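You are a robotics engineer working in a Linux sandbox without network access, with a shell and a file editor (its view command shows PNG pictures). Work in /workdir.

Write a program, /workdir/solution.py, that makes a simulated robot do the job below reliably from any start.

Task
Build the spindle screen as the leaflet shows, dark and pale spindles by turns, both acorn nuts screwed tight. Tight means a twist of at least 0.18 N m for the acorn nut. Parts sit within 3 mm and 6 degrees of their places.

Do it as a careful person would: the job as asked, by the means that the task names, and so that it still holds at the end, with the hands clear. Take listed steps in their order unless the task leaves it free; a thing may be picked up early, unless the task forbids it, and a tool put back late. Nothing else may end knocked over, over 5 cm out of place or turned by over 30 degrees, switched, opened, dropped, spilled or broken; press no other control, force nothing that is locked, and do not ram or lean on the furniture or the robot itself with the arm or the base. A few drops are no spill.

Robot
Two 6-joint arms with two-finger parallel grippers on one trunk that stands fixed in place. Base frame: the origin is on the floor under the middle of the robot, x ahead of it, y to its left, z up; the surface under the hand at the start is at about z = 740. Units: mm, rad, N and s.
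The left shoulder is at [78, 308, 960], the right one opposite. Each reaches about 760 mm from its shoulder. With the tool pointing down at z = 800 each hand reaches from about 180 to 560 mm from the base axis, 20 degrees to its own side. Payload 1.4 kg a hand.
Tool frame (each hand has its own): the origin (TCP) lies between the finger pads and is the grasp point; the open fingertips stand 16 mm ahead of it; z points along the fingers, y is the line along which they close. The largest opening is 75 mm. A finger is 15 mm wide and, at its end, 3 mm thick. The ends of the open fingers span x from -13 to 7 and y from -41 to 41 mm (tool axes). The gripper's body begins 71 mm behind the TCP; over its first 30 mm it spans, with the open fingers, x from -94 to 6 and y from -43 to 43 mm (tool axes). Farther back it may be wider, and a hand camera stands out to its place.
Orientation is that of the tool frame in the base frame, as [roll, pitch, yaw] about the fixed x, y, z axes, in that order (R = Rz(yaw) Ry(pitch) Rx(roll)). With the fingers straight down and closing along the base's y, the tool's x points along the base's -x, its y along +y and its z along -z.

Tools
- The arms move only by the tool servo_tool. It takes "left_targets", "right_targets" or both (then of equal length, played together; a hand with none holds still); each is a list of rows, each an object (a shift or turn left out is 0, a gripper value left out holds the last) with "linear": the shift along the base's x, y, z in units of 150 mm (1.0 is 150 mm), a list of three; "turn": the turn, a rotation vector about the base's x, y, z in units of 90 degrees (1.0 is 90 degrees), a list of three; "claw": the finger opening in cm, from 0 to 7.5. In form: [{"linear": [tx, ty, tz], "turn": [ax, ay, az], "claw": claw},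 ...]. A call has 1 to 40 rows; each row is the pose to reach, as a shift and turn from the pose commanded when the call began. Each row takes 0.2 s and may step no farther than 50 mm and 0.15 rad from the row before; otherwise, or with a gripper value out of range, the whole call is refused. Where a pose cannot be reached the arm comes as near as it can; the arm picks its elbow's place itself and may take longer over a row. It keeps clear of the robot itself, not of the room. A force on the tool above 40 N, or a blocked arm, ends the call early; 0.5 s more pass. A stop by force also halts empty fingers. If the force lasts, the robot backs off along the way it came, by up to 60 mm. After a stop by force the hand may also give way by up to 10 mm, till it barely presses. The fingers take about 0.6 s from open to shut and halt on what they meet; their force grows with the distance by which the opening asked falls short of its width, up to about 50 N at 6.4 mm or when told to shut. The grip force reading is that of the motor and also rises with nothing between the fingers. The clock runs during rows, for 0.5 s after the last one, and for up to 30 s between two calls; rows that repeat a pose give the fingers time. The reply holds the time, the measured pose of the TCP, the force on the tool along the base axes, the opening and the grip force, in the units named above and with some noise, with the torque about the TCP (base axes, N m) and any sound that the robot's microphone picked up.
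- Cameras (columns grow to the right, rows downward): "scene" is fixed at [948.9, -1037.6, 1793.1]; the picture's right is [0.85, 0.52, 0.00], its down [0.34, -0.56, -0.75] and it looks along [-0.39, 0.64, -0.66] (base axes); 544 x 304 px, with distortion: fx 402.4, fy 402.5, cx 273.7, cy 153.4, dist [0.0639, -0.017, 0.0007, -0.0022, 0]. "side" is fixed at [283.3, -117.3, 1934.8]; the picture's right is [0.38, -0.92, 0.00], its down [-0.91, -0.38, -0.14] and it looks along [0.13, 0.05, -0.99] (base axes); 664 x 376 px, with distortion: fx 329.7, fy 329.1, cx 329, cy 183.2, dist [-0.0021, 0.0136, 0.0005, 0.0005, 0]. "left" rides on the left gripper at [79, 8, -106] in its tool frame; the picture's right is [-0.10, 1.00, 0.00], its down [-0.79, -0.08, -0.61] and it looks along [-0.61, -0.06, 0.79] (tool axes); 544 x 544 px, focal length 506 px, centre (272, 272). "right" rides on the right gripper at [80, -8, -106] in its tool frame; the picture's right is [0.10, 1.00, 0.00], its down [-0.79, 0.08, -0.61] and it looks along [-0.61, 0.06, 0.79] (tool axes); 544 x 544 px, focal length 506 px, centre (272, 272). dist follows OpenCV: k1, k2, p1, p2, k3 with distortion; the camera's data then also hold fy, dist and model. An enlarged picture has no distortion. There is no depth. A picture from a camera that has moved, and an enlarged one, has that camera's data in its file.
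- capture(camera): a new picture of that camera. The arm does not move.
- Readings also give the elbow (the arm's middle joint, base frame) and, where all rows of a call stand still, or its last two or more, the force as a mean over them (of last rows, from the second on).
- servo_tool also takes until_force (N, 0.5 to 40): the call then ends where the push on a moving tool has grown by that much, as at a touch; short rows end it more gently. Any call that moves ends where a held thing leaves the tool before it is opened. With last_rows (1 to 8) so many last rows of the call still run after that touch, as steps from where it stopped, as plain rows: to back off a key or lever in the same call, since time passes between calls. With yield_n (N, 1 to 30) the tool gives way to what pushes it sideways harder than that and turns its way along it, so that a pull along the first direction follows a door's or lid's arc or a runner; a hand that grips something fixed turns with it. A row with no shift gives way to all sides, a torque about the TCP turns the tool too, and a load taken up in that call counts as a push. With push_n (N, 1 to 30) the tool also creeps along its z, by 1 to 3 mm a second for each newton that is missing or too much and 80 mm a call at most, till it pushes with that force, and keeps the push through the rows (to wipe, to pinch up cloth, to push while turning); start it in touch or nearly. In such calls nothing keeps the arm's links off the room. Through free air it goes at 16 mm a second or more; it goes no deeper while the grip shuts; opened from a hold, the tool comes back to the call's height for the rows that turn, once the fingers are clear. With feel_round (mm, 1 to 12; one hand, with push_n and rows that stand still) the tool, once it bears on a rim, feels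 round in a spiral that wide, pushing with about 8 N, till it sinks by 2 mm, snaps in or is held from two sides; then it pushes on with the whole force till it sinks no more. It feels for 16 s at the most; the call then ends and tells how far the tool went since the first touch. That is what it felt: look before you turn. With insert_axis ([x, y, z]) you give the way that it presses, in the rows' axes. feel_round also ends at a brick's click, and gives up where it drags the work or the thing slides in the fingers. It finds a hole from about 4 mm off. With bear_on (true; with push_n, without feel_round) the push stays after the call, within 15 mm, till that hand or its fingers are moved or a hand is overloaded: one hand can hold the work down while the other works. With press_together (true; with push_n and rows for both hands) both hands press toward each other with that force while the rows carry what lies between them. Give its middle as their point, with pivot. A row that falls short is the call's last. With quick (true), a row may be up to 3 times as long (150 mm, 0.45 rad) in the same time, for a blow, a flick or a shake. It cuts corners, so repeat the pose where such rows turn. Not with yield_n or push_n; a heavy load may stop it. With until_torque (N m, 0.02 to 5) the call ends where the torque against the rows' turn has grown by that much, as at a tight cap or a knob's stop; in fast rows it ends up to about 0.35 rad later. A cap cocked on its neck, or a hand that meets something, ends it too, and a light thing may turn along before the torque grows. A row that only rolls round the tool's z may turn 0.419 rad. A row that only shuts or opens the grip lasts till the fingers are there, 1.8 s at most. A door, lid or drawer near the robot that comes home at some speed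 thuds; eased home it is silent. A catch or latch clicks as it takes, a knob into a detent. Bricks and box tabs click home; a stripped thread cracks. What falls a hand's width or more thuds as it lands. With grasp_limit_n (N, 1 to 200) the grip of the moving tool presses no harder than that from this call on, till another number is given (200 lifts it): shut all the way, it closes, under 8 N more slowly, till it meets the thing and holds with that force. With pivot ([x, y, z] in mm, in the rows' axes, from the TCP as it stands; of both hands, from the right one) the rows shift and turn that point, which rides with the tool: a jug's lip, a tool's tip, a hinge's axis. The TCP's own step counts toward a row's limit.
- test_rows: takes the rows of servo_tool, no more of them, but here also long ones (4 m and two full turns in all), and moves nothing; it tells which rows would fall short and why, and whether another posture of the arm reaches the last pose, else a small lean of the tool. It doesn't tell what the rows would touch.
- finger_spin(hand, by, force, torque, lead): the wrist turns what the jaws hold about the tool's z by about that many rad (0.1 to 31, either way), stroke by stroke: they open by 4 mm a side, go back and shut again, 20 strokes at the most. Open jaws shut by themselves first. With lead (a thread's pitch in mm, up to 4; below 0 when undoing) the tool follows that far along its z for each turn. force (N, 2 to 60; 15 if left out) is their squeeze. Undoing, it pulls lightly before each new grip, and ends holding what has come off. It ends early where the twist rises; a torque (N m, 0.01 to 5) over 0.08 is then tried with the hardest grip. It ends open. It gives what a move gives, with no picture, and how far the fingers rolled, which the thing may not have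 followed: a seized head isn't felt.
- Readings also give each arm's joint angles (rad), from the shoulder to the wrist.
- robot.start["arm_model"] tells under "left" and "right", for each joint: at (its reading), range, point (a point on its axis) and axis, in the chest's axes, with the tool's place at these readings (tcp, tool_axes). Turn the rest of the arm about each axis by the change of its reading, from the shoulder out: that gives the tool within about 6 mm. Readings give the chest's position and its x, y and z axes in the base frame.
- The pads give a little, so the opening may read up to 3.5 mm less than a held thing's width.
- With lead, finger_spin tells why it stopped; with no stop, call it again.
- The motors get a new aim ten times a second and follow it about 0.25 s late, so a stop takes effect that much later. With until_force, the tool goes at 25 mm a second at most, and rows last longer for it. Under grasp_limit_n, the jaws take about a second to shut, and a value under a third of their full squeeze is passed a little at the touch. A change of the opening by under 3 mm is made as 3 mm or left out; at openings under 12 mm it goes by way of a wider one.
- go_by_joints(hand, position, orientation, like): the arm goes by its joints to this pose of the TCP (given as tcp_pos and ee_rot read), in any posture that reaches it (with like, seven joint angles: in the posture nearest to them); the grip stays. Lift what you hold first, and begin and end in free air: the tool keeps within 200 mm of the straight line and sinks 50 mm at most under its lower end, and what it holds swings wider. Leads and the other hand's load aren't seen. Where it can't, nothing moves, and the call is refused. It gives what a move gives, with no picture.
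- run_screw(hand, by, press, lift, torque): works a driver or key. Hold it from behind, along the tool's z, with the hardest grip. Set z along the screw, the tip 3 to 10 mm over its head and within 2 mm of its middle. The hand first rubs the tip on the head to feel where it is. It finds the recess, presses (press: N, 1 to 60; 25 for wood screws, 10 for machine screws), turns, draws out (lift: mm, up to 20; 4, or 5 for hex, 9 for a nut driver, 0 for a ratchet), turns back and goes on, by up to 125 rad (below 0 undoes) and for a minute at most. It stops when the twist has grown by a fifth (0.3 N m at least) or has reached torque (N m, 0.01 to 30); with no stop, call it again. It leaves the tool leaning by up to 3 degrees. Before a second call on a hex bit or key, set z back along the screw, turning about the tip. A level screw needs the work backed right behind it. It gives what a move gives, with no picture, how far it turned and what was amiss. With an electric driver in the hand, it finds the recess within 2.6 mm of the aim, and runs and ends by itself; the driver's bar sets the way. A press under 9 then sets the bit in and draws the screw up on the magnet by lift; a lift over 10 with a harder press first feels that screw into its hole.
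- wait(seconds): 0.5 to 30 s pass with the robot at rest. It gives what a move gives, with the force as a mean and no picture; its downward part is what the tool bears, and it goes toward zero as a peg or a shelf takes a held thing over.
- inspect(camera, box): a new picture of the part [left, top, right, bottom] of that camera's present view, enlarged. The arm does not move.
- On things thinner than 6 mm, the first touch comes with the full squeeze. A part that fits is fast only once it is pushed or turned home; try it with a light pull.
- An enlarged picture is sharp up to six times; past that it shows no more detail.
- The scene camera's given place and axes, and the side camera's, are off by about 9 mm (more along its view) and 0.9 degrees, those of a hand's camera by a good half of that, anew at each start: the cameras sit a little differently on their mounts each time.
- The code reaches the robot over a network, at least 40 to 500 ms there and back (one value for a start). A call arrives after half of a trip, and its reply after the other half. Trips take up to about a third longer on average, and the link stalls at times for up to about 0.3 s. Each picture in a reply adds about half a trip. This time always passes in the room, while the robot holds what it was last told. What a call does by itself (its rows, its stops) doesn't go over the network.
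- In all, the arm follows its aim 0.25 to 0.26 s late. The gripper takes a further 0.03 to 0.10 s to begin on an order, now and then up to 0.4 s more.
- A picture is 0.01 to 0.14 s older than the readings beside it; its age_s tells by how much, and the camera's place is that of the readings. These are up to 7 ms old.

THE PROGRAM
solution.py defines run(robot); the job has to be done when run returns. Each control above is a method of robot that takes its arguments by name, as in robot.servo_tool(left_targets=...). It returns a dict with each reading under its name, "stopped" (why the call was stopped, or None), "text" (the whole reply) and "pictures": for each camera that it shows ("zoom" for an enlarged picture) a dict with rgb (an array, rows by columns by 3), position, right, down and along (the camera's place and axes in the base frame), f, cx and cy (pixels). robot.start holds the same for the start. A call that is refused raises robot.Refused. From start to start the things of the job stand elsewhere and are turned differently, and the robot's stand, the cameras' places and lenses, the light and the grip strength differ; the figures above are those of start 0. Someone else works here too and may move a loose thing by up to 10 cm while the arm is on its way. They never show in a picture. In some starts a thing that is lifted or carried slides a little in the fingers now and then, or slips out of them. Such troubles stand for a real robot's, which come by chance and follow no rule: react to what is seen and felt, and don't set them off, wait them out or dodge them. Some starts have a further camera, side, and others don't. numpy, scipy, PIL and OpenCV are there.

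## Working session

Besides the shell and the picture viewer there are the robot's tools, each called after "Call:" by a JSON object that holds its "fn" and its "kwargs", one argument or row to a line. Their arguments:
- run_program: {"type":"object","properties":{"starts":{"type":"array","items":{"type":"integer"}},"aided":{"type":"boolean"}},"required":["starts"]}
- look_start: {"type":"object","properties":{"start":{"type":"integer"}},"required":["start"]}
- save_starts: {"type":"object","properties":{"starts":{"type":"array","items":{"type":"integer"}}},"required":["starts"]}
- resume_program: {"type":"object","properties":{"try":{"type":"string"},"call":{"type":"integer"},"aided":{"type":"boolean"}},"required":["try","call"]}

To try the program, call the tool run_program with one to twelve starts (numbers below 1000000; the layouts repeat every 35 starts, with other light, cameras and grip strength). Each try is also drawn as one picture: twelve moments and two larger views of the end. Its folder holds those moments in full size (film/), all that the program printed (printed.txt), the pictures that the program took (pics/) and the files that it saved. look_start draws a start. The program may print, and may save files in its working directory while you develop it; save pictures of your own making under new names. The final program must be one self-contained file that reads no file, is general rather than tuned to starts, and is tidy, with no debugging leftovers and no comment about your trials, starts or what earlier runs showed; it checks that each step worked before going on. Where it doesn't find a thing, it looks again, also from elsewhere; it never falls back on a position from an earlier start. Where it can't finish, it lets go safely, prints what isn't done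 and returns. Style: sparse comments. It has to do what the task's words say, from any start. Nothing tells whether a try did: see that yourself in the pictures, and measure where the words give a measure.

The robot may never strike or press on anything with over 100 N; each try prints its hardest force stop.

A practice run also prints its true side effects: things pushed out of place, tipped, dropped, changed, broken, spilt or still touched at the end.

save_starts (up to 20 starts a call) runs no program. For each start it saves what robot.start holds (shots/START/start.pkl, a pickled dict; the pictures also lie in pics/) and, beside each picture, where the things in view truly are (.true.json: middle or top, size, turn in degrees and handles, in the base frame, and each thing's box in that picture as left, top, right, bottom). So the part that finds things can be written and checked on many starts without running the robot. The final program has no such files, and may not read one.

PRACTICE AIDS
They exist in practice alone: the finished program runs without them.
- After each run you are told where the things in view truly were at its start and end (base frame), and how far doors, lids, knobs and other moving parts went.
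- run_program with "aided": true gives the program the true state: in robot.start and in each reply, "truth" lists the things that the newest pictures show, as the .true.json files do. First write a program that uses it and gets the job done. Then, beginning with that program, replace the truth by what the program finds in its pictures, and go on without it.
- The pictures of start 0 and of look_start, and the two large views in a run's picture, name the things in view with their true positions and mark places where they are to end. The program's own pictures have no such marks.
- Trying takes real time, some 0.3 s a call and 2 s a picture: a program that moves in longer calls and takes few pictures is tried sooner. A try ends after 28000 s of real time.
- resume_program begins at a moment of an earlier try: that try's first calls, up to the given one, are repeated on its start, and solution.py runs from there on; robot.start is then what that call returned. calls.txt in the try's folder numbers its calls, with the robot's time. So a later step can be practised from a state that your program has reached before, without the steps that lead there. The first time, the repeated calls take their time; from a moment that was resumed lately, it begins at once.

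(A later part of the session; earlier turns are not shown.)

```bash
cd /workdir; cat dev/src/6_job.py
```

```text
# ---------------------------------------------------------------- taking and placing

class Grips:
    """The ways to hold one kind of part: tool poses in its frame, with a cost for each."""

    def __init__(self, width, turns, ways, point=np.zeros(3)):
        self.width, self.opening = width, width + 16
        self.turns = np.array([flat(0, 0, 2 * np.pi * k / turns, 0) for k in range(turns)])
        poses = np.array([tool_pose(at, 0, lean * DEG) @ pose(-point) for at, lean, _ in ways])
        self.poses = self.turns @ poses[:, None]
        self.costs = np.array([[cost] for _, _, cost in ways])


RAIL_WAYS = [((x, 0, 21), lean, abs(x) / 20 + abs(lean - 10) / 25)
             for x in range(-63, 64, 21) for lean in range(-20, 41, 10)]
SPINDLE_GRIPS = Grips(15, 24, [((0, 0, z), lean, abs(lean - 25) / 30 + (z - 44) / 15)
                               for z in (44, 58) for lean in range(-30, 61, 10)])
ROD_GRIPS = Grips(10, 24, [((0, 0, z), lean, abs(lean - 40) / 15 + (z - 130) / 40)
                           for z in (130, 145, 160, 175) for lean in range(10, 61, 10)])
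GRIPS = {"dark spindle": SPINDLE_GRIPS, "pale spindle": SPINDLE_GRIPS,
         "nut": Grips(27, 24, [((0, 0, 15 + min(abs(lean), 40) / 25), lean, abs(lean - 10) / 20)
                               for lean in range(-120, 121, 10)], PAD_MIDDLE),
         "pierced rail": Grips(26, 2, RAIL_WAYS), "inlaid rail": Grips(34, 2, RAIL_WAYS)}


def ends(body):
    """The points by which a part meets its seat."""
    return np.array([(x, 0, 0) for x in ((-ROD_X, ROD_X) if is_rail(body) else (0,))], float)


class Handling(Motion):
    """Takes parts up, and sets them down or into their seats."""

    def worth(self, arm, poses, opening, ignore=(), rises=(0, 25), sight=None):
        """How freely the hand can work at these poses; not at all below zero."""
        shape, poses = poses.shape[:-2], poses.reshape(-1, 4, 4)
        worth = np.min([arm.reach(raised(poses, rise))[0] for rise in rises], 0) / 3
        cloud = self.obstacles(arm, ignore, alone=True)
        for rise in rises:
            k = worth > 0
            if k.any():
                gap = self.room(arm, raised(poses[k], rise), cloud, opening, floor=-3)[0]
                worth[k] = np.minimum(worth[k], 2 * gap - 3)
        worth = np.minimum(worth, 10) * (1 - 0.07 * np.abs(arm.posture(poses)[:, 5]))
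        if sight is not None:
            eyes = apply(raised(poses, 30), arm.mount[None, :3, 3])[:, 0]
            worth *= np.where(TRUNK.platform.hides(eyes, sight - (12, 0, 0)), 0.05, 1)
        return (worth * self.random.uniform(1 - 0.3 * min(self.failures, 2), 1, len(worth))).reshape(shape)

    def plan(self, bodies, site, rises=(0, 25), enough=0.0):
        """The arm, part and tool pose that best bring one of these parts to the site, if any can."""
        grips, best, choice = GRIPS[bodies[0].name], -99, None
        for arm in self.arms:
            there = self.worth(arm, site @ grips.poses, grips.opening, bodies[:1] * (len(bodies) == 1), rises).max(1)
            useful = np.flatnonzero(there > 0)
            for body in bodies if len(useful) and not arm.held else ():
                sources = body.world() @ grips.poses[useful]
                lifts = rises if body.parent is self.plinth else (0, 25)
                here = self.worth(arm, sources, grips.opening, [body], lifts, body.at(0, 0, 15))
                least = np.minimum(here, there[useful, None])
                merit = np.where(least > enough, least + 0.1 * (here + there[useful, None]) - grips.costs[useful], -99)
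                if merit.max() > best:
                    best, choice = merit.max(), (arm, body, sources.reshape(-1, 4, 4)[merit.argmax()])
        note("plan", bodies[0], best, choice and (choice[0].name, (inv(choice[1].world()) @ choice[2])[:3, 2:].T.ravel().round(2).tolist()))
        return choice

    def target(self, arm, site, rises=(0, 25)):
        """The best tool pose that has the held part at the site."""
        grips = GRIPS[arm.held.name]
        poses = site @ grips.turns @ inv(arm.held.T)
        worth = self.worth(arm, poses, grips.opening, rises=rises)
        return poses[worth.argmax()] if worth.max() > -3 else None

    def door(self, arm, T, ignore, opening):
        """A pose from which the hand can slide straight to T."""
        doors = [backed(raised(T, 15), 35), raised(T, 45), backed(T, 45), T @ pose((35, 0, -25)), raised(T, 25),
                 backed(T, 25), pose((20, 0, 30)) @ T]
        cloud, merits = self.obstacles(arm, ignore, alone=True), []
        fingers = [(pose(), solid) for solid in fingers_at(opening)]
        for k, door in enumerate(doors):
            path = [T] + line(T, door, 5)
            gap, reach = self.room(arm, path[1:], cloud, opening, floor=-3)
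            merits.append(min(gap.min(), reach.min() / 2, 8) + 0.1 * min(gap[-1], 14) - 0.3 * k)
            for body in ignore:
                gap = gaps(np.array(path), arm.hand_balls(np.array(path)), fingers, body.cloud(), [])
                merits[-1] -= 3 * max(min(gap[0], 7) - gap.min() - 1, 0)
        return doors[np.argmax(merits)]

    def make_way(self, arm, stance):
        cloud = self.other(arm).cloud() + (0, 0, 0, 50)
        if self.room(arm, [stance, raised(stance, 60)], cloud, floor=-99)[0].min() < 20:
            self.park(self.other(arm))

    def close_in(self, arm, body, stance, opening, ignore):
        """Brings the fingers to a pose on a part, looking twice on the way."""
        known_at, door = body.world(), self.door(arm, stance, ignore, opening)
        self.travel(arm, door, opening)
        for share in (0.6, 1):
            there = self.look(arm)
            change = body.world() @ inv(known_at)
            goal = change @ stance
            if not is_rail(body) and not body.fallen():
                goal[:3, :3] = stance[:3, :3]
            note("seen", there.get(body), body.doubt(arm, (0, 0, 20)), difference(stance, goal))
            if way(stance, goal) > 15 or tilt_of(change) > 30 * DEG:
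                raise Trouble(f"the {body.name} has been moved")
            if not there.get(body, self.failures > 0) and self.failures < 3:
                raise Trouble(f"the {body.name} is not where it was", body)
            if not self.follow({arm: [shifted(goal, (1 - share) * difference(stance, door))]}, step=10):
                self.dead_ends.append((arm, stance))
                raise Trouble(f"the hand was stopped at the {body.name}", body)
        off = self.settle(arm, goal)
        note("settled", off, difference(arm.world(), goal))
        if off > 5:
            raise Trouble(f"the hand does not get to the {body.name}", body)

    def take(self, arm, body, stance):
        grips, root = GRIPS[body.name], body.root()
        self.make_way(arm, stance)
        self.close_in(arm, body, stance, grips.opening, [body])
        self.claw([arm], 0, grasp_limit_n=200)
        note("opening", arm.opening, arm.force)
        if abs(arm.opening - grips.width) > 4.5:
            self.claw([arm], grips.opening)
            body.dropped = True
            raise Trouble(f"the fingers missed the {body.name}", body)
        arm.held, body.dropped = body, False
        body.attach(arm)
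        self.centre_in_fingers(body)
        if root is not body:
            self.jostle(root)
        self.look(arm)
        if is_rail(body) and root is self.plinth:
            return self.unthread(arm)
        start = arm.world()
        for rise in (6, 13, 24):
            self.steer({arm: raised(start, rise)}, body.T[:3, 3], drop=True)
        note("lifted", difference(start, arm.world()), arm.force, arm.opening)

    def end_heights(self, arm):
        """Looks how a held rail has swivelled in the fingers. Gives its ends' heights over the table."""
        self.unsettle(arm.held, 0.3, 2)
        for hand in (arm, self.other(arm)):
            self.look(hand)
        note("   ends", apply(arm.held.world(), ends(arm.held))[:, 2] - TABLE, arm.force)
        return apply(arm.held.world(), ends(arm.held))[:, 2] - TABLE

    def unthread(self, arm):
        """Lifts a rail off the rods, and keeps it level: askew, it jams and takes the plinth along."""
        rail, idle, slant = arm.held, arm.force[2], np.inf
        site = flat(*rail.at()[:2], yaw_of(rail.world()))
        for _ in range(20):
            heights = self.end_heights(arm)
            if heights.min() > ROD_TOP + 10:
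                return
            jammed = arm.force[2] - idle < -10 or np.ptp(heights) > max(slant + 3, 12)
            slant = np.ptp(heights)
            self.descend(arm, self.aim(arm, site, arm.world()), heights.mean() + (-8 if jammed else 13), level=True)
        self.let_go(arm, self.plinth, inv(self.plinth.world()) @ rail.world(), spread(1, 5, 2, 1))
        raise Trouble(f"the {rail.name} does not come off the rods", rail)

    @staticmethod
    def jostle(body):
        body.root().loosen(spread(0.7, 0, 0, 0.25))

    def centre_in_fingers(self, body):
        """Shut fingers bring a part midway between their pads and square to them."""
        T = body.T
        if is_rail(body):
            R = rot(np.cross(T[:3, 1] * np.sign(T[1, 1]), (0, 1, 0)))
        else:
            R = rot(np.cross(T[:3, 2], T[:3, 2] * (1, 0, 1)))
        body.T = pose((R @ T[:3, 3]) * (1, 0, 1), R @ T[:3, :3])
        body.loosen(spread(0.4, 0.5, 0.7, 0.3) * (1 + 10 * norm(rotvec(R))))

    def aim(self, arm, site, tool):
        """The tool pose, near the given one, that has the held part at the site."""
        T = tool @ arm.held.T
        if is_rail(arm.held):
            R = site[:3, :3] @ rot(np.pi * UP * (site[:3, 0] @ T[:3, 0] < 0))
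        else:
            axis = np.cross(T[:3, 2], site[:3, 2])
            R = rot(unit(axis) * np.arctan2(norm(axis), T[:3, 2] @ site[:3, 2])) @ T[:3, :3]
        return pose(site[:3, 3], R) @ inv(arm.held.T)

    def miss(self, arm, goal):
        """How far the held part's foot or ends are beside and above where the goal has them."""
        points = apply(arm.held.T, ends(arm.held))
        off = apply(arm.world(), points) - apply(goal, points)
        return norm(off[:, :2], axis=1).max(), off[:, 2].mean()

    def descend(self, arm, goal, height, level=False):
        turn = 0.6 if level else 0.5 * is_rail(arm.held) * (np.abs(arm.held.world()[:3, 1]) + UP)
        self.steer({arm: raised(goal, height)}, arm.held.T[:3, 3], turn, drop=True)
        note("   down", height, *self.miss(arm, goal), arm.force)

    def let_go(self, arm, holder, place, sd):
        body, arm.held = arm.held, None
        body.put(holder, place, sd)
        self.claw([arm], GRIPS[body.name].opening)
        self.follow({arm: [self.door(arm, arm.world(), [body], arm.opening)]}, step=10)

    def set_down(self, arm, site, stance):
        body = arm.held
        self.make_way(arm, stance)
        self.travel(arm, raised(stance, 26))
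        self.look(arm)
        goal = self.aim(arm, site, stance)
        for height in (18, 9):
            self.descend(arm, goal, height, level=True)
        idle = arm.force[2]
        for _ in range(8):
            if self.miss(arm, goal)[1] > -2 and arm.force[2] - idle < 5:
                self.nudge(arm, -3.5 * UP)
        note("set down", *self.miss(arm, goal), arm.force)
        rest = site if tilt_of(site) > 60 * DEG else flat(*body.at()[:2], yaw_of(body.world()))
        self.let_go(arm, None, rest, spread(2, 0.05, 0.03, 0.7))
        if not self.look(arm).get(body):
            raise Trouble(f"the {body.name} is not where it was put", body)

    def watch(self, arm, holder, turns):
        """Looks at the held part and at what it goes into; the other hand looks, too, where the part hides that."""
        body, helper = arm.held, self.other(arm)
        before = body.T  # DEV
        looks = [self.look(arm)]
        for turn in turns if "spindle" not in body.name else ():
            end = max(apply(body.world(), ends(body)), key=lambda p: p[1] * helper.side)
            looks.append(self.look_at(helper, end - 15 * UP, 200, turn * helper.side, 25))
        note("in hand", difference(before, body.T), "doubt", body.doubt(holder, (ROD_X * is_rail(body), 0, 0)))
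        if turns and not any(there.get(kin) for there in looks for kin in self.family(holder.root())):
            raise Trouble(f"the {holder.name} is not where it was", holder.root())
        if (turns or not is_rail(body)) and not any(there.get(body) for there in looks):
            raise Trouble(f"the {body.name} has moved in the fingers", body)

    def insert(self, arm, holder, seat, stance, mouth):
        """Lowers the held part into its seat, which it enters at the height of the mouth. Gives the height left."""
        body, rail = arm.held, is_rail(arm.held)

        def goal():
            return self.aim(arm, holder.world() @ seat, stance)

        self.make_way(arm, stance)
        self.travel(arm, raised(goal(), mouth + 19))
        for attempt in range(5):
            self.watch(arm, holder, (-60, 10) if attempt == 0 else (-50 + 20 * attempt,))
            if way(arm.world(), raised(goal(), mouth + 19)) > 40:
                raise Trouble(f"the {holder.name} has been moved")
            for _ in range(2):
                if norm(difference(arm.world(), goal())[3:]) > 1.2 * DEG or self.miss(arm, goal())[0] > 4:
                    self.descend(arm, goal(), mouth + 19, level=True)
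            self.descend(arm, goal(), mouth + 13)
            self.descend(arm, goal(), mouth + 8)
            self.watch(arm, holder, ())
            for above, allowed in zip((3.5, 3, 2.5), np.linspace(1.3, 2.0 if rail else 1.3, 3)):
                self.descend(arm, goal(), mouth + above)
                aside, height = self.miss(arm, goal())
                if aside < allowed or height < mouth + 1:
                    break
            if aside < allowed:
                idle, inside = max(arm.force[2], 0), mouth - (7 if rail else 4.5 if mouth > 9 else 3)
                for _ in range(12):
                    if height > inside and arm.force[2] - idle < 4.5:
                        self.nudge(arm, np.r_[0, 0, -4 if height > mouth + 1 else -2.5])
                        height = self.miss(arm, goal())[1]
                        note("   push", *self.miss(arm, goal()), arm.force)
                # A rail that has missed one of the rods gives way by tilting.
                if height <= inside and not (rail and np.ptp(self.end_heights(arm)) > 8):
                    return self.lower_home(arm, goal(), height, idle)
                note("MISSED")
                self.jostle(holder)
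                body.loosen([10 * rail, 0, 0, 0, 0, 0])
            self.descend(arm, goal(), mouth + 19)
        raise Trouble(f"the {body.name} does not go in")

    def lower_home(self, arm, goal, height, idle):
        """Lowers an entered part till it all but rests; where it catches on a ledge, shakes it from side to side."""
        shakes = 0
        for _ in range(45):
< truncated lines 279-636 >
...tance := self.target(arm, rack.world() @ seat, (0, 30))) is not None:
                    return self.stand(arm, rack, seat, stance)
        raise Trouble(f"there is no place for the {body.name}")

    def stand(self, arm, holder, seat, stance):
        spindle = arm.held
        self.insert(arm, holder, seat, stance, PIN)
        self.jostle(holder)
        self.let_go(arm, holder, seat, self.SEATED)
        there = self.look(arm)
        note("stands", there.get(spindle), spindle.T[:3, 3] - seat[:3, 3], np.degrees(tilt_of(spindle.T)))
        if not there.get(spindle) or not self.sits(spindle, seat):
            raise Trouble(f"the {spindle.name} does not stand in its hole", spindle)

    @staticmethod
    def sits(body, seat):
        off = apply(body.T, ends(body)) - apply(seat, ends(body))
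        return np.abs(off[:, 2]).max() < 2.5 and tilt_of(body.T) < 5 * DEG

    def fill(self, holder, seat, shade):
        there = [spindle for spindle in self.riders(holder) if norm(spindle.T[:2, 3] - seat[:2, 3]) < 9]
        if there and self.sits(there[0], seat):
            return
        spare = [spindle for spindle in self.spindles if shade in spindle.name and spindle.root() is not self.plinth]
        arm, stance = self.fetch(there or spare, holder.world() @ seat, (0, 30))
        self.stand(arm, holder, seat, stance)

    def check_row(self, holder, places):
        """Sees that all spindles of a row still stand, and fills any gap."""
        for seat, shade in places:
            self.fill(holder, seat, shade)
        unseen = [body for body in self.riders(holder) if body in self.spindles]
        for arm in 2 * (self.arms[::-1] if self.is_parked(self.arms[0]) else self.arms):
            middle = np.mean([spindle.at(0, 0, 40) for spindle in unseen], 0)
            there = self.look_at(arm, middle, 330, self.random.uniform(-20, 20), 35)
            unseen = [spindle for spindle in unseen if not there.get(spindle)]
            note("ROW", len(unseen))
            if not unseen:
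                return
        raise Trouble(f"a {unseen[0].name} is missing from its row", unseen[0])

    def fit_rail(self, rail, level):
        seat, mouth = pose(level * UP), ROD_TOP - level
        if rail.parent is self.plinth and self.sits(rail, seat):
            return
        arm, stance = self.fetch([rail], self.plinth.world() @ seat, (0, mouth / 2, mouth + 20))
        height = max(self.insert(arm, self.plinth, seat, stance, mouth), 0)
        self.jostle(self.plinth)
        sd = np.array([0.5, 0.5, 3 + height / 2, 0.5 * DEG, (1 + height / 12) * DEG, 0.15 * DEG])
        self.let_go(arm, self.plinth, raised(seat, height / 2), sd)
        helper = self.other(arm)
        seen = [self.look_at(helper, rail.at() + (0, aside * helper.side, 0), distance, 0, 25).get(rail)
                for aside, distance in ((0, 330), (130, 220))]
        note("lies", height, seen, difference(seat, rail.T))
        if not any(seen) or not self.sits(rail, seat):
            raise Trouble(f"the {rail.name} is not down on the spindles", rail)

    def nut_on(self, x):
        return next((nut for nut in self.nuts if nut.parent is self.plinth and abs(nut.T[0, 3] - x) < 9), None)

    def fit_nut(self, x):
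        """Sets a nut on its rod and runs it down. Tightened alone, it would lever the rail's other end up."""
        seat = pose((x, 0, THREAD_START))
        if self.nut_on(x) is None:
            spare = [nut for nut in self.nuts if nut.parent is not self.plinth]
            side = self.plinth.at(x, 0, 0) - self.plinth.at()
            spare.sort(key=lambda nut: (not isinstance(nut.parent, Arm), -nut.at() @ side))
            arm, stance = self.fetch(spare[:1 + self.failures], self.plinth.world() @ seat, (0, 25))
            self.insert(arm, self.plinth, raised(seat, -2), stance, ROD_TOP - THREAD_START + 2)
            self.let_go(arm, self.plinth, seat, spread(0.3, 0.5, 1, 0))
        nut = self.nut_on(x)
        for _ in range(3):
            if self.measure_nut(nut) < NUT_HOME + 2.0:
                return
            self.screw(nut, NUT_HOME + 1.0)
        raise Trouble("the nut does not go down the thread", nut)

    def measure_nut(self, nut):
        nut.loosen(spread(0.1, 1.5, 0.3, 0))
        arm = self.nearest_first(nut.at())[0]
        looks = [self.look_at(arm, nut.at(), 200, turn, 20) for turn in (-20, 20) if nut.T[2, 3] < THREAD_START - 2]
        note("nut", [there.get(nut) for there in looks], nut.T[:3, 3].round(2).tolist(), difference(pose(UPPER_LEVEL * UP), self.inlaid.T))
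        if looks and not any(there.get(nut) for there in looks):
            raise Trouble("the nut is not on its rod", nut)
        return nut.T[2, 3]

    def tighten(self):
        """Makes one nut snug, then tightens both by turns till neither goes on any more."""
        for k, x in enumerate(itertools.islice(itertools.cycle((ROD_X, -ROD_X)), 7)):
            if self.nut_on(x) is None:
                self.fit_nut(x)
            turned = self.screw(self.nut_on(x), snug=k == 0)
            note("TIGHT", x, np.degrees(turned))
            if k >= 2 and turned < 45 * DEG:
                return
        raise Trouble("the nuts do not stay tight")

    @staticmethod
    def nut_grip(nut, heading, lean, lower=0.0):
        return tool_pose(nut.at() + (15.5 + 3 * lean - lower) * UP, heading, lean) @ pose(-PAD_MIDDLE)

    def plan_strokes(self, arm, nut):
        """The lean of the hand and the headings, clockwise, through which it can turn the nut."""
        headings, options = arm.bearing(nut.at()) + np.arange(115, -116, -5) * DEG, []
        for lean in np.arange(10, 41, 10) * DEG:
            poses = np.array([self.nut_grip(nut, h, lean, nut.T[2, 3] - NUT_HOME) for h in headings])
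            fine = self.worth(arm, poses, NUT_OPENING, [nut], (0, 12)) > 1.5
            runs = [(min(len(list(itertools.takewhile(bool, fine[k:]))), 34), -abs(k - 6), k) for k in range(len(fine))]
            count, _, k = max(runs)
            options.append((count - 10 * lean, lean, headings[k:k + count]))
        _, lean, arc = max(options, key=lambda option: option[0])
        if len(arc) < 8:
            raise Trouble("there is no room to turn the nut")
        return lean, arc

    def screw(self, nut, height=None, snug=False):
        """Turns a nut, stroke by stroke, down to a height or else till it is snug or tight. Gives the angle turned."""
        arm = self.nearest_first(nut.at())[0]
        lean, arc = self.plan_strokes(arm, nut)
        note("SCREW", np.degrees(lean), len(arc))
        grip, middle = partial(self.nut_grip, nut, lean=lean), arc[len(arc) // 2]

        def heading():
            return middle + wrap(yaw_of(arm.world()) + np.pi - middle)

        def swing(to):
            headings = np.linspace(heading(), to, int(abs(to - heading()) / 0.25) + 2)[1:]
            if not self.follow({arm: [grip(h) for h in headings]}, NUT_OPENING, 60, quick=True):
                raise Trouble("the hand was stopped at the nut", nut)

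        self.make_way(arm, grip(middle))
        self.close_in(arm, nut, grip(middle), NUT_OPENING, [nut])
        # A moderate grip slips before the thread can be harmed; where it slips too soon, the full one is used.
        turned, tight, firm = 0.0, False, self.failures > 0
        for count in range(1, 30 if height else 12):
            left = (nut.T[2, 3] - height) / PITCH * 2 * np.pi if height else np.inf
            if tight or left < 0.4:
                break
            swing(arc[0])
            self.settle(arm, grip(arc[0]), 2.0, 2)
            span = min(arc[0] - arc[-1], left)
            angles = np.linspace(0, span, int(span / 0.125) + 2)[1:]
            lead = PITCH / (2 * np.pi) * (4 if nut.T[2, 3] > THREAD_START - 0.7 else 1)
            done = self.follow({arm: [grip(arc[0] - a, lower=lead * a) for a in angles]}, 0, 29, False,
                               grasp_limit_n=200 if firm else 40, until_torque=0.2 if snug else 0.33)
            note("   stroke", done, turned / 6.28, arm.opening, arm.twist, arm.force, np.degrees(arc[0] - heading()))
            if abs(arm.opening - 26) > 4:
                self.claw([arm], NUT_OPENING)
                raise Trouble("the nut is not between the fingers", nut)
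            angle = max(arc[0] - heading(), 0)
            turned += angle
            nut.T = raised(nut.T, -PITCH * angle / (2 * np.pi))
            nut.loosen(spread(0, 0.2, 0, 0))
            if done and nut.T[2, 3] > NUT_HOME + 1.5:
                arm.free_twists.append(arm.twist)
            if not done or self.net_twist(arm) > 0.28:
                tight, firm = snug or self.resists(arm), True
            firm = firm or count > 4 and not height
            if count % 3 == 0:
                swing(middle)
                self.jostle(nut)
                self.look(arm)
                note("   look", nut.T[:3, 3].round(2).tolist())
        swing(middle)
        self.jostle(nut)
        self.follow({arm: [self.door(arm, arm.world(), [nut], NUT_OPENING)]}, step=10)
        if not tight and not height:
            raise Trouble("the nut does not get tight", nut)
        return turned

    @staticmethod
    def net_twist(arm):
        """The twist on the nut, less the wrist's friction as it showed while the nut ran free."""
        return arm.twist - np.percentile(arm.free_twists, 80)

    def resists(self, arm):
        """Winds the wrist up against a held nut. Gives whether it bore well over the twist that counts as tight."""
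        most, opening = 0.0, arm.opening
        for angle in [4.5] + [2.5] * 12:
            self.send({arm: [shifted(arm.command, np.r_[0, 0, 0, -angle * DEG * UP])] * 3})
            most = max(most, self.net_twist(arm))
            note("   proof", arm.twist, self.net_twist(arm), arm.force, arm.opening)
            if most > TIGHT + 0.14 or self.net_twist(arm) < most - 0.08 or abs(arm.opening - opening) > 1.5:
                break
        return most > TIGHT + 0.09

    def steps(self):
        yield "finding the parts", self.survey
        yield "bringing the plinth within reach", self.bring_plinth
        storeys = [("lower", self.plinth, PLINTH_TOP, ("dark", "pale"), self.pierced, LOWER_LEVEL),
                   ("upper", self.pierced, RAIL_HEIGHT, ("pale", "dark"), self.inlaid, UPPER_LEVEL)]
        for row, holder, top, shades, rail, level in storeys:
            places = [(pose((x, 0, top - PIN)), shades[k % 2]) for k, x in enumerate(HOLES)]
            for k in (0, 6, 2, 4, 1, 3, 5):
                yield f"spindle {k + 1} of the {row} row", partial(self.fill, holder, *places[k])
            yield f"checking the {row} row", partial(self.check_row, holder, places)
            yield f"the {rail.name}", partial(self.fit_rail, rail, level)
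        yield "the first nut", partial(self.fit_nut, -ROD_X)
        yield "the second nut", partial(self.fit_nut, ROD_X)
        yield "tightening the nuts", self.tighten
        yield "checking the screen", self.check_screen
        yield "clearing the hands", self.stand_clear

    def check_screen(self):
        for body in self.nuts + [self.inlaid]:
            body.loosen(spread(0.1, 1, 0.3, 0))
        seen = set()
        for arm, (aside, distance) in itertools.product(self.arms, ((0, 330), (150, 220))):
            point = self.plinth.at(0, 0, 130 + aside / 3) + (0, aside * arm.side, 0)
            there = self.look_at(arm, point, distance, -12 * self.failures, 22)
            seen |= {body for body in there if there[body]}
        places = {self.pierced: LOWER_LEVEL, self.inlaid: UPPER_LEVEL, self.nuts[0]: NUT_HOME, self.nuts[1]: NUT_HOME}
        note("CHECK", [nut.T[2, 3].round(2) for nut in self.nuts], difference(pose(UPPER_LEVEL * UP), self.inlaid.T), difference(pose(LOWER_LEVEL * UP), self.pierced.T))
        for body in self.spindles + list(places):
            if body not in seen or body in places and not self.sits(body, pose(places[body] * UP)):
                raise Trouble(f"the {body.name} is not seen in its place")

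    def give_up(self):
        """Puts down what the hands hold, in its place if that can be done, and takes them away."""
        for arm in self.arms:
            with suppress(Exception):
                if arm.held:
                    self.put_back(arm)
        for arm in self.arms:
            with suppress(Exception):
                if arm.held:
                    self.lower_to_rest(arm)
                    self.let_go(arm, None, arm.held.world(), self.STANDING)
        with suppress(Exception):
            self.stand_clear()

    def lower_to_rest(self, arm):
        self.nudge(arm, -4 * UP)
        idle = arm.force[2]
        for _ in range(90):
            if arm.held.at()[2] > TABLE - 2 and arm.force[2] - idle < 8:
                self.nudge(arm, -4 * UP)

    def recover(self, trouble):
        for arm in self.arms:
            if arm.held and (self.failures % 2 == 0 or getattr(trouble, "suspect", None) is arm.held):
                self.put_back(arm)
        self.stand_clear()
        suspect = getattr(trouble, "suspect", None)
        for body in dict.fromkeys([suspect.root(), suspect]) if suspect else ():
            if body.present() and not isinstance(body.parent, Arm) and not self.confirm(body):
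                self.forget(body)
        # A trouble that keeps coming back may lie in a part that was mistaken.
        for body in [self.pierced, self.inlaid, *self.nuts] if self.failures == 3 else ():
            if body.known and body.parent is None:
                self.forget(body)
        self.find_missing()
        for rail in 3 * [self.pierced, self.inlaid]:
            if rail.fallen() and not any(arm.held for arm in self.arms):
                self.tip_up(rail)
        if self.riders(self.plinth) and not any(arm.held for arm in self.arms):
            self.bring_plinth(slack=30)

    def persist(self, step):
        """Does a step, sorting out what went wrong between tries."""
        trouble, self.dead_ends, self.stuck = None, [], []
        for self.failures in range(7):
            try:
                if trouble:
                    self.recover(trouble)
                return step()
            except Exception as error:
                print(f"Trouble: {error}.")
                note("TROUBLE", repr(error), "" if isinstance(error, Trouble) else __import__("traceback").format_exc())
                trouble = error
        raise Trouble(str(trouble))


def run(robot):
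    builder = Builder(robot)
    steps = list(builder.steps())
    for k, (name, step) in enumerate(steps):
        try:
            builder.persist(step)
        except Trouble as trouble:
            builder.give_up()
            print(f"Stopped at {name}: {trouble}. Not done: {', '.join(name for name, _ in steps[k:])}.")
            return
    print("The screen is built and both nuts are tight.")


def fmt6(v):
    return v[:3].round(1).tolist(), np.degrees(v[3:]).round(1).tolist()


def note(*values):
    pass
```

```bash
cd /workdir; cat dev/src/5_motion.py
```

```text
# ---------------------------------------------------------------- moving and looking

def gaps(poses, balls, parts, cloud, walls):
    """For each pose, the least gap from its balls and solid parts to a cloud of balls and to solid walls."""
    distance, nearest = cKDTree(cloud[:, :3]).query(balls[..., :3], 3)
    gap = (np.min([(distance - cloud[nearest, 3]).min(-1)] + [wall.distance(balls[..., :3]) for wall in walls], 0)
           - balls[..., 3]).min(1)
    for T, solid in parts:
        X = apply(poses @ T, solid.points)
        gap = np.min([gap] + [wall.distance(X).min(1) for wall in walls], 0)
        lo, hi = X.min(1), X.max(1)
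        near = cloud[((cloud[:, :3] > lo.min(0) - 80) & (cloud[:, :3] < hi.max(0) + 80)).all(1)]
        pad = near[:, 3:] + 30
        k, j = np.nonzero(((near[:, :3] + pad > lo[:, None]) & (near[:, :3] - pad < hi[:, None])).all(2))
        if len(k):
            back = inv(poses @ T)[k]
            local = np.einsum("nab,nb->na", back[:, :3, :3], near[j, :3]) + back[:, :3, 3]
            np.minimum.at(gap, k, solid.distance(local) - near[j, 3])
    return gap


class Motion(World):
    """Moves that keep clear of what the world holds, and pictures that keep it up to date."""

    def __init__(self, robot):
        super().__init__(robot.start)
        self.robot, self.dead_ends, self.stuck = robot, [], []
        self.sizes = {name: np.array(picture["rgb"].shape[1::-1]) for name, picture in robot.start["pictures"].items()}
        self.wide = {name: View(name, robot.start["pictures"][name], camera) for name, camera in self.cameras.items()}

    def other(self, arm):
        return self.arms[arm is self.arms[0]]

    def call(self, control, **arguments):
        reply = getattr(self.robot, control)(**arguments)
        for arm in self.arms:
            arm.update(reply)
        return reply

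    def send(self, commands, claw=None, **options):
        """Plays commanded poses, one a row. Gives whether they all ran."""
        count = max(len(poses) for poses in commands.values())
        for first in range(0, count, 24):
            rows, last = {}, {}
            for arm, poses in commands.items():
                poses = [arm.within_limits(poses[min(k, len(poses) - 1)]) for k in range(first, min(first + 24, count))]
                changes = [difference(arm.command, T) for T in poses]
                rows[arm.name + "_targets"] = [{"linear": list(c[:3] / 150), "turn": list(c[3:] / (np.pi / 2)),
                                                **({} if claw is None else {"claw": claw / 10})} for c in changes]
                last[arm] = poses[-1]
            reply = self.call("servo_tool", **rows, **options)
            halted = bool(reply["stopped"]) or "short by" in reply["text"]
            for arm in commands:
                arm.command = arm.reading if halted else last[arm]
            self.check_holds()
            if halted:
                return False
        return True

    def check_holds(self):
        for arm in self.arms:
            if arm.held and arm.opening < 4:
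                body, arm.held = arm.held, None
                self.forget(body)
                body.dropped = True
                self.claw([arm], 40)
                raise Trouble(f"the {body.name} slipped out of the fingers")

    def forget(self, body):
        body.place(None, body.world(), np.zeros(6))
        body.known = False

    def follow(self, paths, claw=None, step=22.0, free=True, **options):
        """Takes tools through true poses, in step. In free air, notes how far they rest from their commands."""
        commands = {arm: [arm.command] for arm in paths}
        for stage in zip(*paths.values()):
            goals = {arm: shifted(arm.reading_for(T), arm.lag) for arm, T in zip(paths, stage)}
            count = int(max(way(commands[arm][-1], T) for arm, T in goals.items()) / step) + 1
            for arm, T in goals.items():
                commands[arm] += between(commands[arm][-1], T, count)
        done = self.send({arm: poses[claw is None:] + poses[-1:] for arm, poses in commands.items()}, claw, **options)
        for arm in paths if done and free else ():
            arm.lag = difference(arm.reading, arm.command)
        return done

    def nudge(self, arm, shift, step=8.0, **options):
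        poses = line(arm.command, pose(shift) @ arm.command, step)
        return self.send({arm: poses + poses[-1:]}, **options)

    def claw(self, arms, opening, **options):
        self.send({arm: [arm.command] * 2 for arm in arms}, opening, **options)

    def steer(self, goals, point=(0, 0, 0), turn=(0, 0, 0), drop=False, **options):
        """Takes up part of the way to true poses; with friction in the joints, all of it would overshoot."""
        commands = {}
        for arm, goal in goals.items():
            T = arm.world()
            lever = T[:3, :3] @ point
            shift = (apply(goal, point) - apply(T, point)) * (0.6, 0.6, 1 if drop else 0.7)
            spin = difference(T, goal)[3:] * turn
            poses = line(arm.command, shifted(arm.command, np.r_[shift - np.cross(spin, lever), spin]), 9)
            commands[arm] = poses + poses[-1:]
        return self.send(commands, **options)

    def settle(self, arm, goal, within=1.2, tries=5):
        for _ in range(tries):
            off = difference(arm.world(), goal)
            askew = norm(off[3:]) > 1.2 * DEG
            if norm(off[:3]) < within and not askew or not self.steer({arm: goal}, turn=0.6 * askew):
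                break
        return norm(difference(arm.world(), goal)[:3])

    def obstacles(self, arm, ignore=(), alone=False):
        clouds = [body.cloud() + (0, 0, 0, 10 * isinstance(body.parent, Arm)) for body in self.bodies
                  if body.present() and body.parent is not arm and body not in ignore]
        for body, height in [(self.plinth, ROD_TOP)] + [(rack, 90) for rack in self.racks.values()]:
            if not body.known:
                anywhere = itertools.product(range(330, 700, 30), range(-570, 571, 30))
                clouds.append(np.array([(x, y, TABLE + height - 25, 25) for x, y in anywhere]))
        if not alone:
            clouds.append(self.other(arm).cloud() + (0, 0, 0, 8))
        return np.vstack(clouds + [TRUNK.cloud])

    def room(self, arm, poses, cloud, opening=None, load=None, floor=0.0):
        """For each tool pose, the least gap to anything and how far inside the arm's reach it lies."""
        poses = np.asarray(poses)
        reach, links = arm.reach(poses)
        hand = [(pose(), solid) for solid in (arm.fingers if opening is None else fingers_at(opening)) + [PALM]]
        carried = [(load.T, solid) for solid in load.solids] if load else []
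        gap = gaps(poses, np.concatenate([links[:, 3:], arm.hand_balls(poses)], 1), hand + carried, cloud,
                   TRUNK.solids + [Box((-2000, -2000, 0), (2000, 2000, TABLE + floor))])
        # The robot keeps clear of its own body by its readings.
        near = poses[:, 0, 3] < 370
        if near.any():
            read = arm.reading_for(poses[near])
            gap[near] = np.minimum(gap[near], gaps(read, arm.hand_balls(read), hand, GUARD.cloud, GUARD.solids))
        # Poses like one that the arm has failed to get to are a last resort.
        for T in (T for owner, T in self.dead_ends if owner is arm):
            radius = min(60, norm(arm.world()[:3, 3] - T[:3, 3]) - 2)
            like = (norm(poses[:, :3, 3] - T[:3, 3], axis=1) < radius) & ((poses * T)[:, :3, :3].sum((1, 2)) > 2.85)
            gap[like] = np.minimum(gap[like], 1.7)
        return np.minimum(gap, 25), reach

    def route(self, arm, goal, wanted=14.0):
        """A clear path: straight out from the start, through joint space, straight in to the goal."""
        start, cloud = arm.world(), self.obstacles(arm)
        (first, last), (start_reach, goal_reach) = self.room(arm, [start, goal], cloud, load=arm.held)
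        least_reach = min(3, start_reach - 1, goal_reach - 1)

        def clear(path):
            if not path:
                return True
            gap, reach = self.room(arm, path, cloud, load=arm.held)
            p = np.array(path)[:, :3, 3]
            need = np.minimum(first + 0.12 * norm(p - start[:3, 3], axis=1),
                              last + 0.12 * norm(p - goal[:3, 3], axis=1))
            return (gap >= np.minimum(wanted, need - 2)).all() and (reach >= least_reach).all()

        def doors(T):
            ends = [raised(T, 25), backed(T, 45), raised(T, 60), backed(raised(T, 25), 70), raised(T, 110),
                    backed(T, 130)]
            paths = [line(T, end, 12) for end in ends]
            for k in range(8 if wanted < 10 else 0):
                aside = pose(rot(k * 45 * DEG * UP) @ (40, 0, 10)) @ T
                paths.append(line(T, aside, 12) + line(aside, raised(aside, 100), 12))
            return [[T]] + [[T] + path for path in paths if clear(path)]

        def legs(out, back, detour=False):
            postures = [arm.posture(out[-1]), arm.posture(back[-1])]
            if detour:
                via = np.average(postures, 0, self.random.uniform(0.1, 1, 2))
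                via += self.random.normal((0, -0.2, -0.15, 0.1, 0, 0), (0.3, 0.25, 0.25, 0.3, 0.2, 0.3))
                postures.insert(1, np.clip(via, LOWEST + 0.1, HIGHEST - 0.1))
            return out, [T for a, b in zip(postures, postures[1:]) for T in arm.sweep(a, b)], back

        def size(paths):
            return sum(map(len, paths))

        def shortest_first():
            pairs = sorted(itertools.product(doors(start), doors(goal)), key=size)
            yield from itertools.starmap(legs, pairs)
            yield from sorted((legs(*pairs[k], True) for k in self.random.integers(len(pairs), size=150)), key=size)

        for out, middle, back in shortest_first():
            if clear(middle[::3]) and clear(middle):
                return out[1:] + out[1:][-1:] + middle + back[:0:-1] + back[:1]
        return None

    def try_travel(self, arm, goal, opening=None):
        """Goes to a pose, if there is a way. The fingers narrow before the way, and widen after it."""
        if opening is not None and opening < arm.opening - 3:
            self.claw([arm], opening)
        path = self.route(arm, goal)
        if path is None and not self.is_parked(self.other(arm)) and not self.other(arm).held:
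            self.park(self.other(arm))
            path = self.route(arm, goal)
        path = path or self.route(arm, goal, 7.0)
        if path is None:
            note("NO WAY", arm.name, goal[:3, 3])
            self.dead_ends.append((arm, goal))
            return False
        arm.trail = arm.trail[-5:] + [[arm.world()] + path]
        self.go_along(arm, path)
        if opening is not None and opening > arm.opening + 3:
            self.claw([arm], opening)
        return True

    def travel(self, arm, goal, opening=None):
        if not self.try_travel(arm, goal, opening):
            raise Trouble(f"there is no clear way for the {arm.name} arm")

    def go_along(self, arm, path):
        """Follows a path, and backs off along it if stopped."""
        passed = [arm.world()] + path
        if not self.follow({arm: path}):
            k = np.argmin([way(arm.world(), T) for T in passed])
            note("STOPPED", arm.name, k, len(path), arm.world()[:3, 3], np.degrees(arm.posture(arm.world())))
            self.dead_ends.append((arm, passed[min(k + 2, len(path))]))
            self.follow({arm: passed[max(k - 6, 0):k + 1][::-1]})
            raise Trouble(f"the {arm.name} arm was stopped on its way")

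    @staticmethod
    def rest_pose(arm):
        return tool_pose((200, arm.side * 560, 1000), arm.side * 1.1, 0.2)

    def is_parked(self, arm):
        return norm(difference(arm.world(), self.rest_pose(arm))[:3]) < 60

    def park(self, arm):
        for _ in range(7):
            if self.is_parked(arm):
                return
            if not arm.held and arm.squeeze > 10 and arm.opening > 4:
                self.claw([arm], min(arm.opening + 18, 75))
            rest = self.rest_pose(arm)
            path = self.route(arm, rest) or self.route(arm, rest, 5.0) or self.way_back(arm)
            if path is None:
                break
            self.go_along(arm, path)
        raise Trouble(f"the {arm.name} arm can't get clear")

    def way_back(self, arm):
        """The arm's last way in reverse, if that is still free."""
        if arm.trail:
            path = line(arm.world(), arm.trail[-1][-1]) + arm.trail[-1][-2::-1]
            gap = self.room(arm, [arm.world()] + path, self.obstacles(arm), load=arm.held)[0]
            note("WAY BACK", arm.name, gap[0], gap.min())
            if gap.min() > min(gap[0], 0) - 2:
                arm.trail.pop()
                return path
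        return None

    def stand_clear(self):
        """Parks the empty hands; one may have to go before the other can."""
        empty = [arm for arm in self.arms if not arm.held]
        for arm in empty:
            with suppress(Trouble):
                self.park(arm)
        for arm in empty:
            self.park(arm)

    def snap(self, arm):
        picture = self.robot.capture(camera=arm.name)["pictures"][arm.name]
        arm.read(camera_pose(picture) @ inv(arm.mount))
        return View(arm.name, picture, arm.camera)

    def zoom(self, name, points):
        u = self.wide[name].project(np.array(points, float))[0]
        lo, hi = np.clip(u.min(0), 0, self.sizes[name] - 20), np.clip(u.max(0), 20, self.sizes[name])
        picture = self.robot.inspect(camera=name, box=[int(v) for v in (*lo, *hi)])["pictures"]["zoom"]
        return View(name, picture, self.cameras[name])

    def look(self, arm):
        view = self.snap(arm)
        if not arm.calibrated and arm.opening > 70:
            arm.calibrated = self.calibrate_camera(arm, view)
        # A camera's first picture is a wide one, and teaches it the table's colour.
        settled = arm.name in self.table_tint and all(body.known for body in self.bodies)
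        return self.study(view) if settled else self.explore(view)

    def viewpoint(self, arm, point, distance, turn=0.0, slope=50.0, alone=False):
        """A tool pose whose camera sees the point, from about that far, that way round and that steeply."""
        ray = np.array([-np.sin(30 * DEG), 0, np.cos(30 * DEG)])
        poses, costs = [], []
        for far, swing, lean in itertools.product((1, 1.2, 1.45, 1.8, 2.3), range(-100, 101, 20), range(-20, 51, 10)):
            T = tool_pose((0, 0, 0), arm.bearing(point) + swing * DEG, lean * DEG)
            T[:3, 3] = point - T[:3, :3] @ (far * distance * ray + arm.mount[:3, 3])
            poses.append(T)
            costs.append(3 * np.log(far) + abs(swing - turn) / 40 + abs(60 - lean - slope) / 25)
        poses, costs = np.array(poses), np.array(costs)
        k = arm.reach(poses)[0] > 12
        k &= ~TRUNK.platform.hides(apply(poses, arm.mount[None, :3, 3])[:, 0], point - (20, 0, 0))
        gap = self.room(arm, poses[k], self.obstacles(arm, alone=alone), 75, arm.held)[0] if k.any() else [0]
        return poses[k][np.argmin(costs[k] + 100 * (gap < 22))] if max(gap) >= 22 else None

    def look_at(self, arm, point, distance=260.0, turn=0.0, slope=50.0):
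        for _ in range(0 if arm.held else 3):
            T = self.viewpoint(arm, point, distance, turn, slope, alone=not self.other(arm).held)
            if T is None:
                break
            if self.room(arm, [T], self.obstacles(arm), 75)[0][0] < 20:
                self.park(self.other(arm))
            if self.try_travel(arm, T, 75):
                return self.look(arm)
        return {}
```

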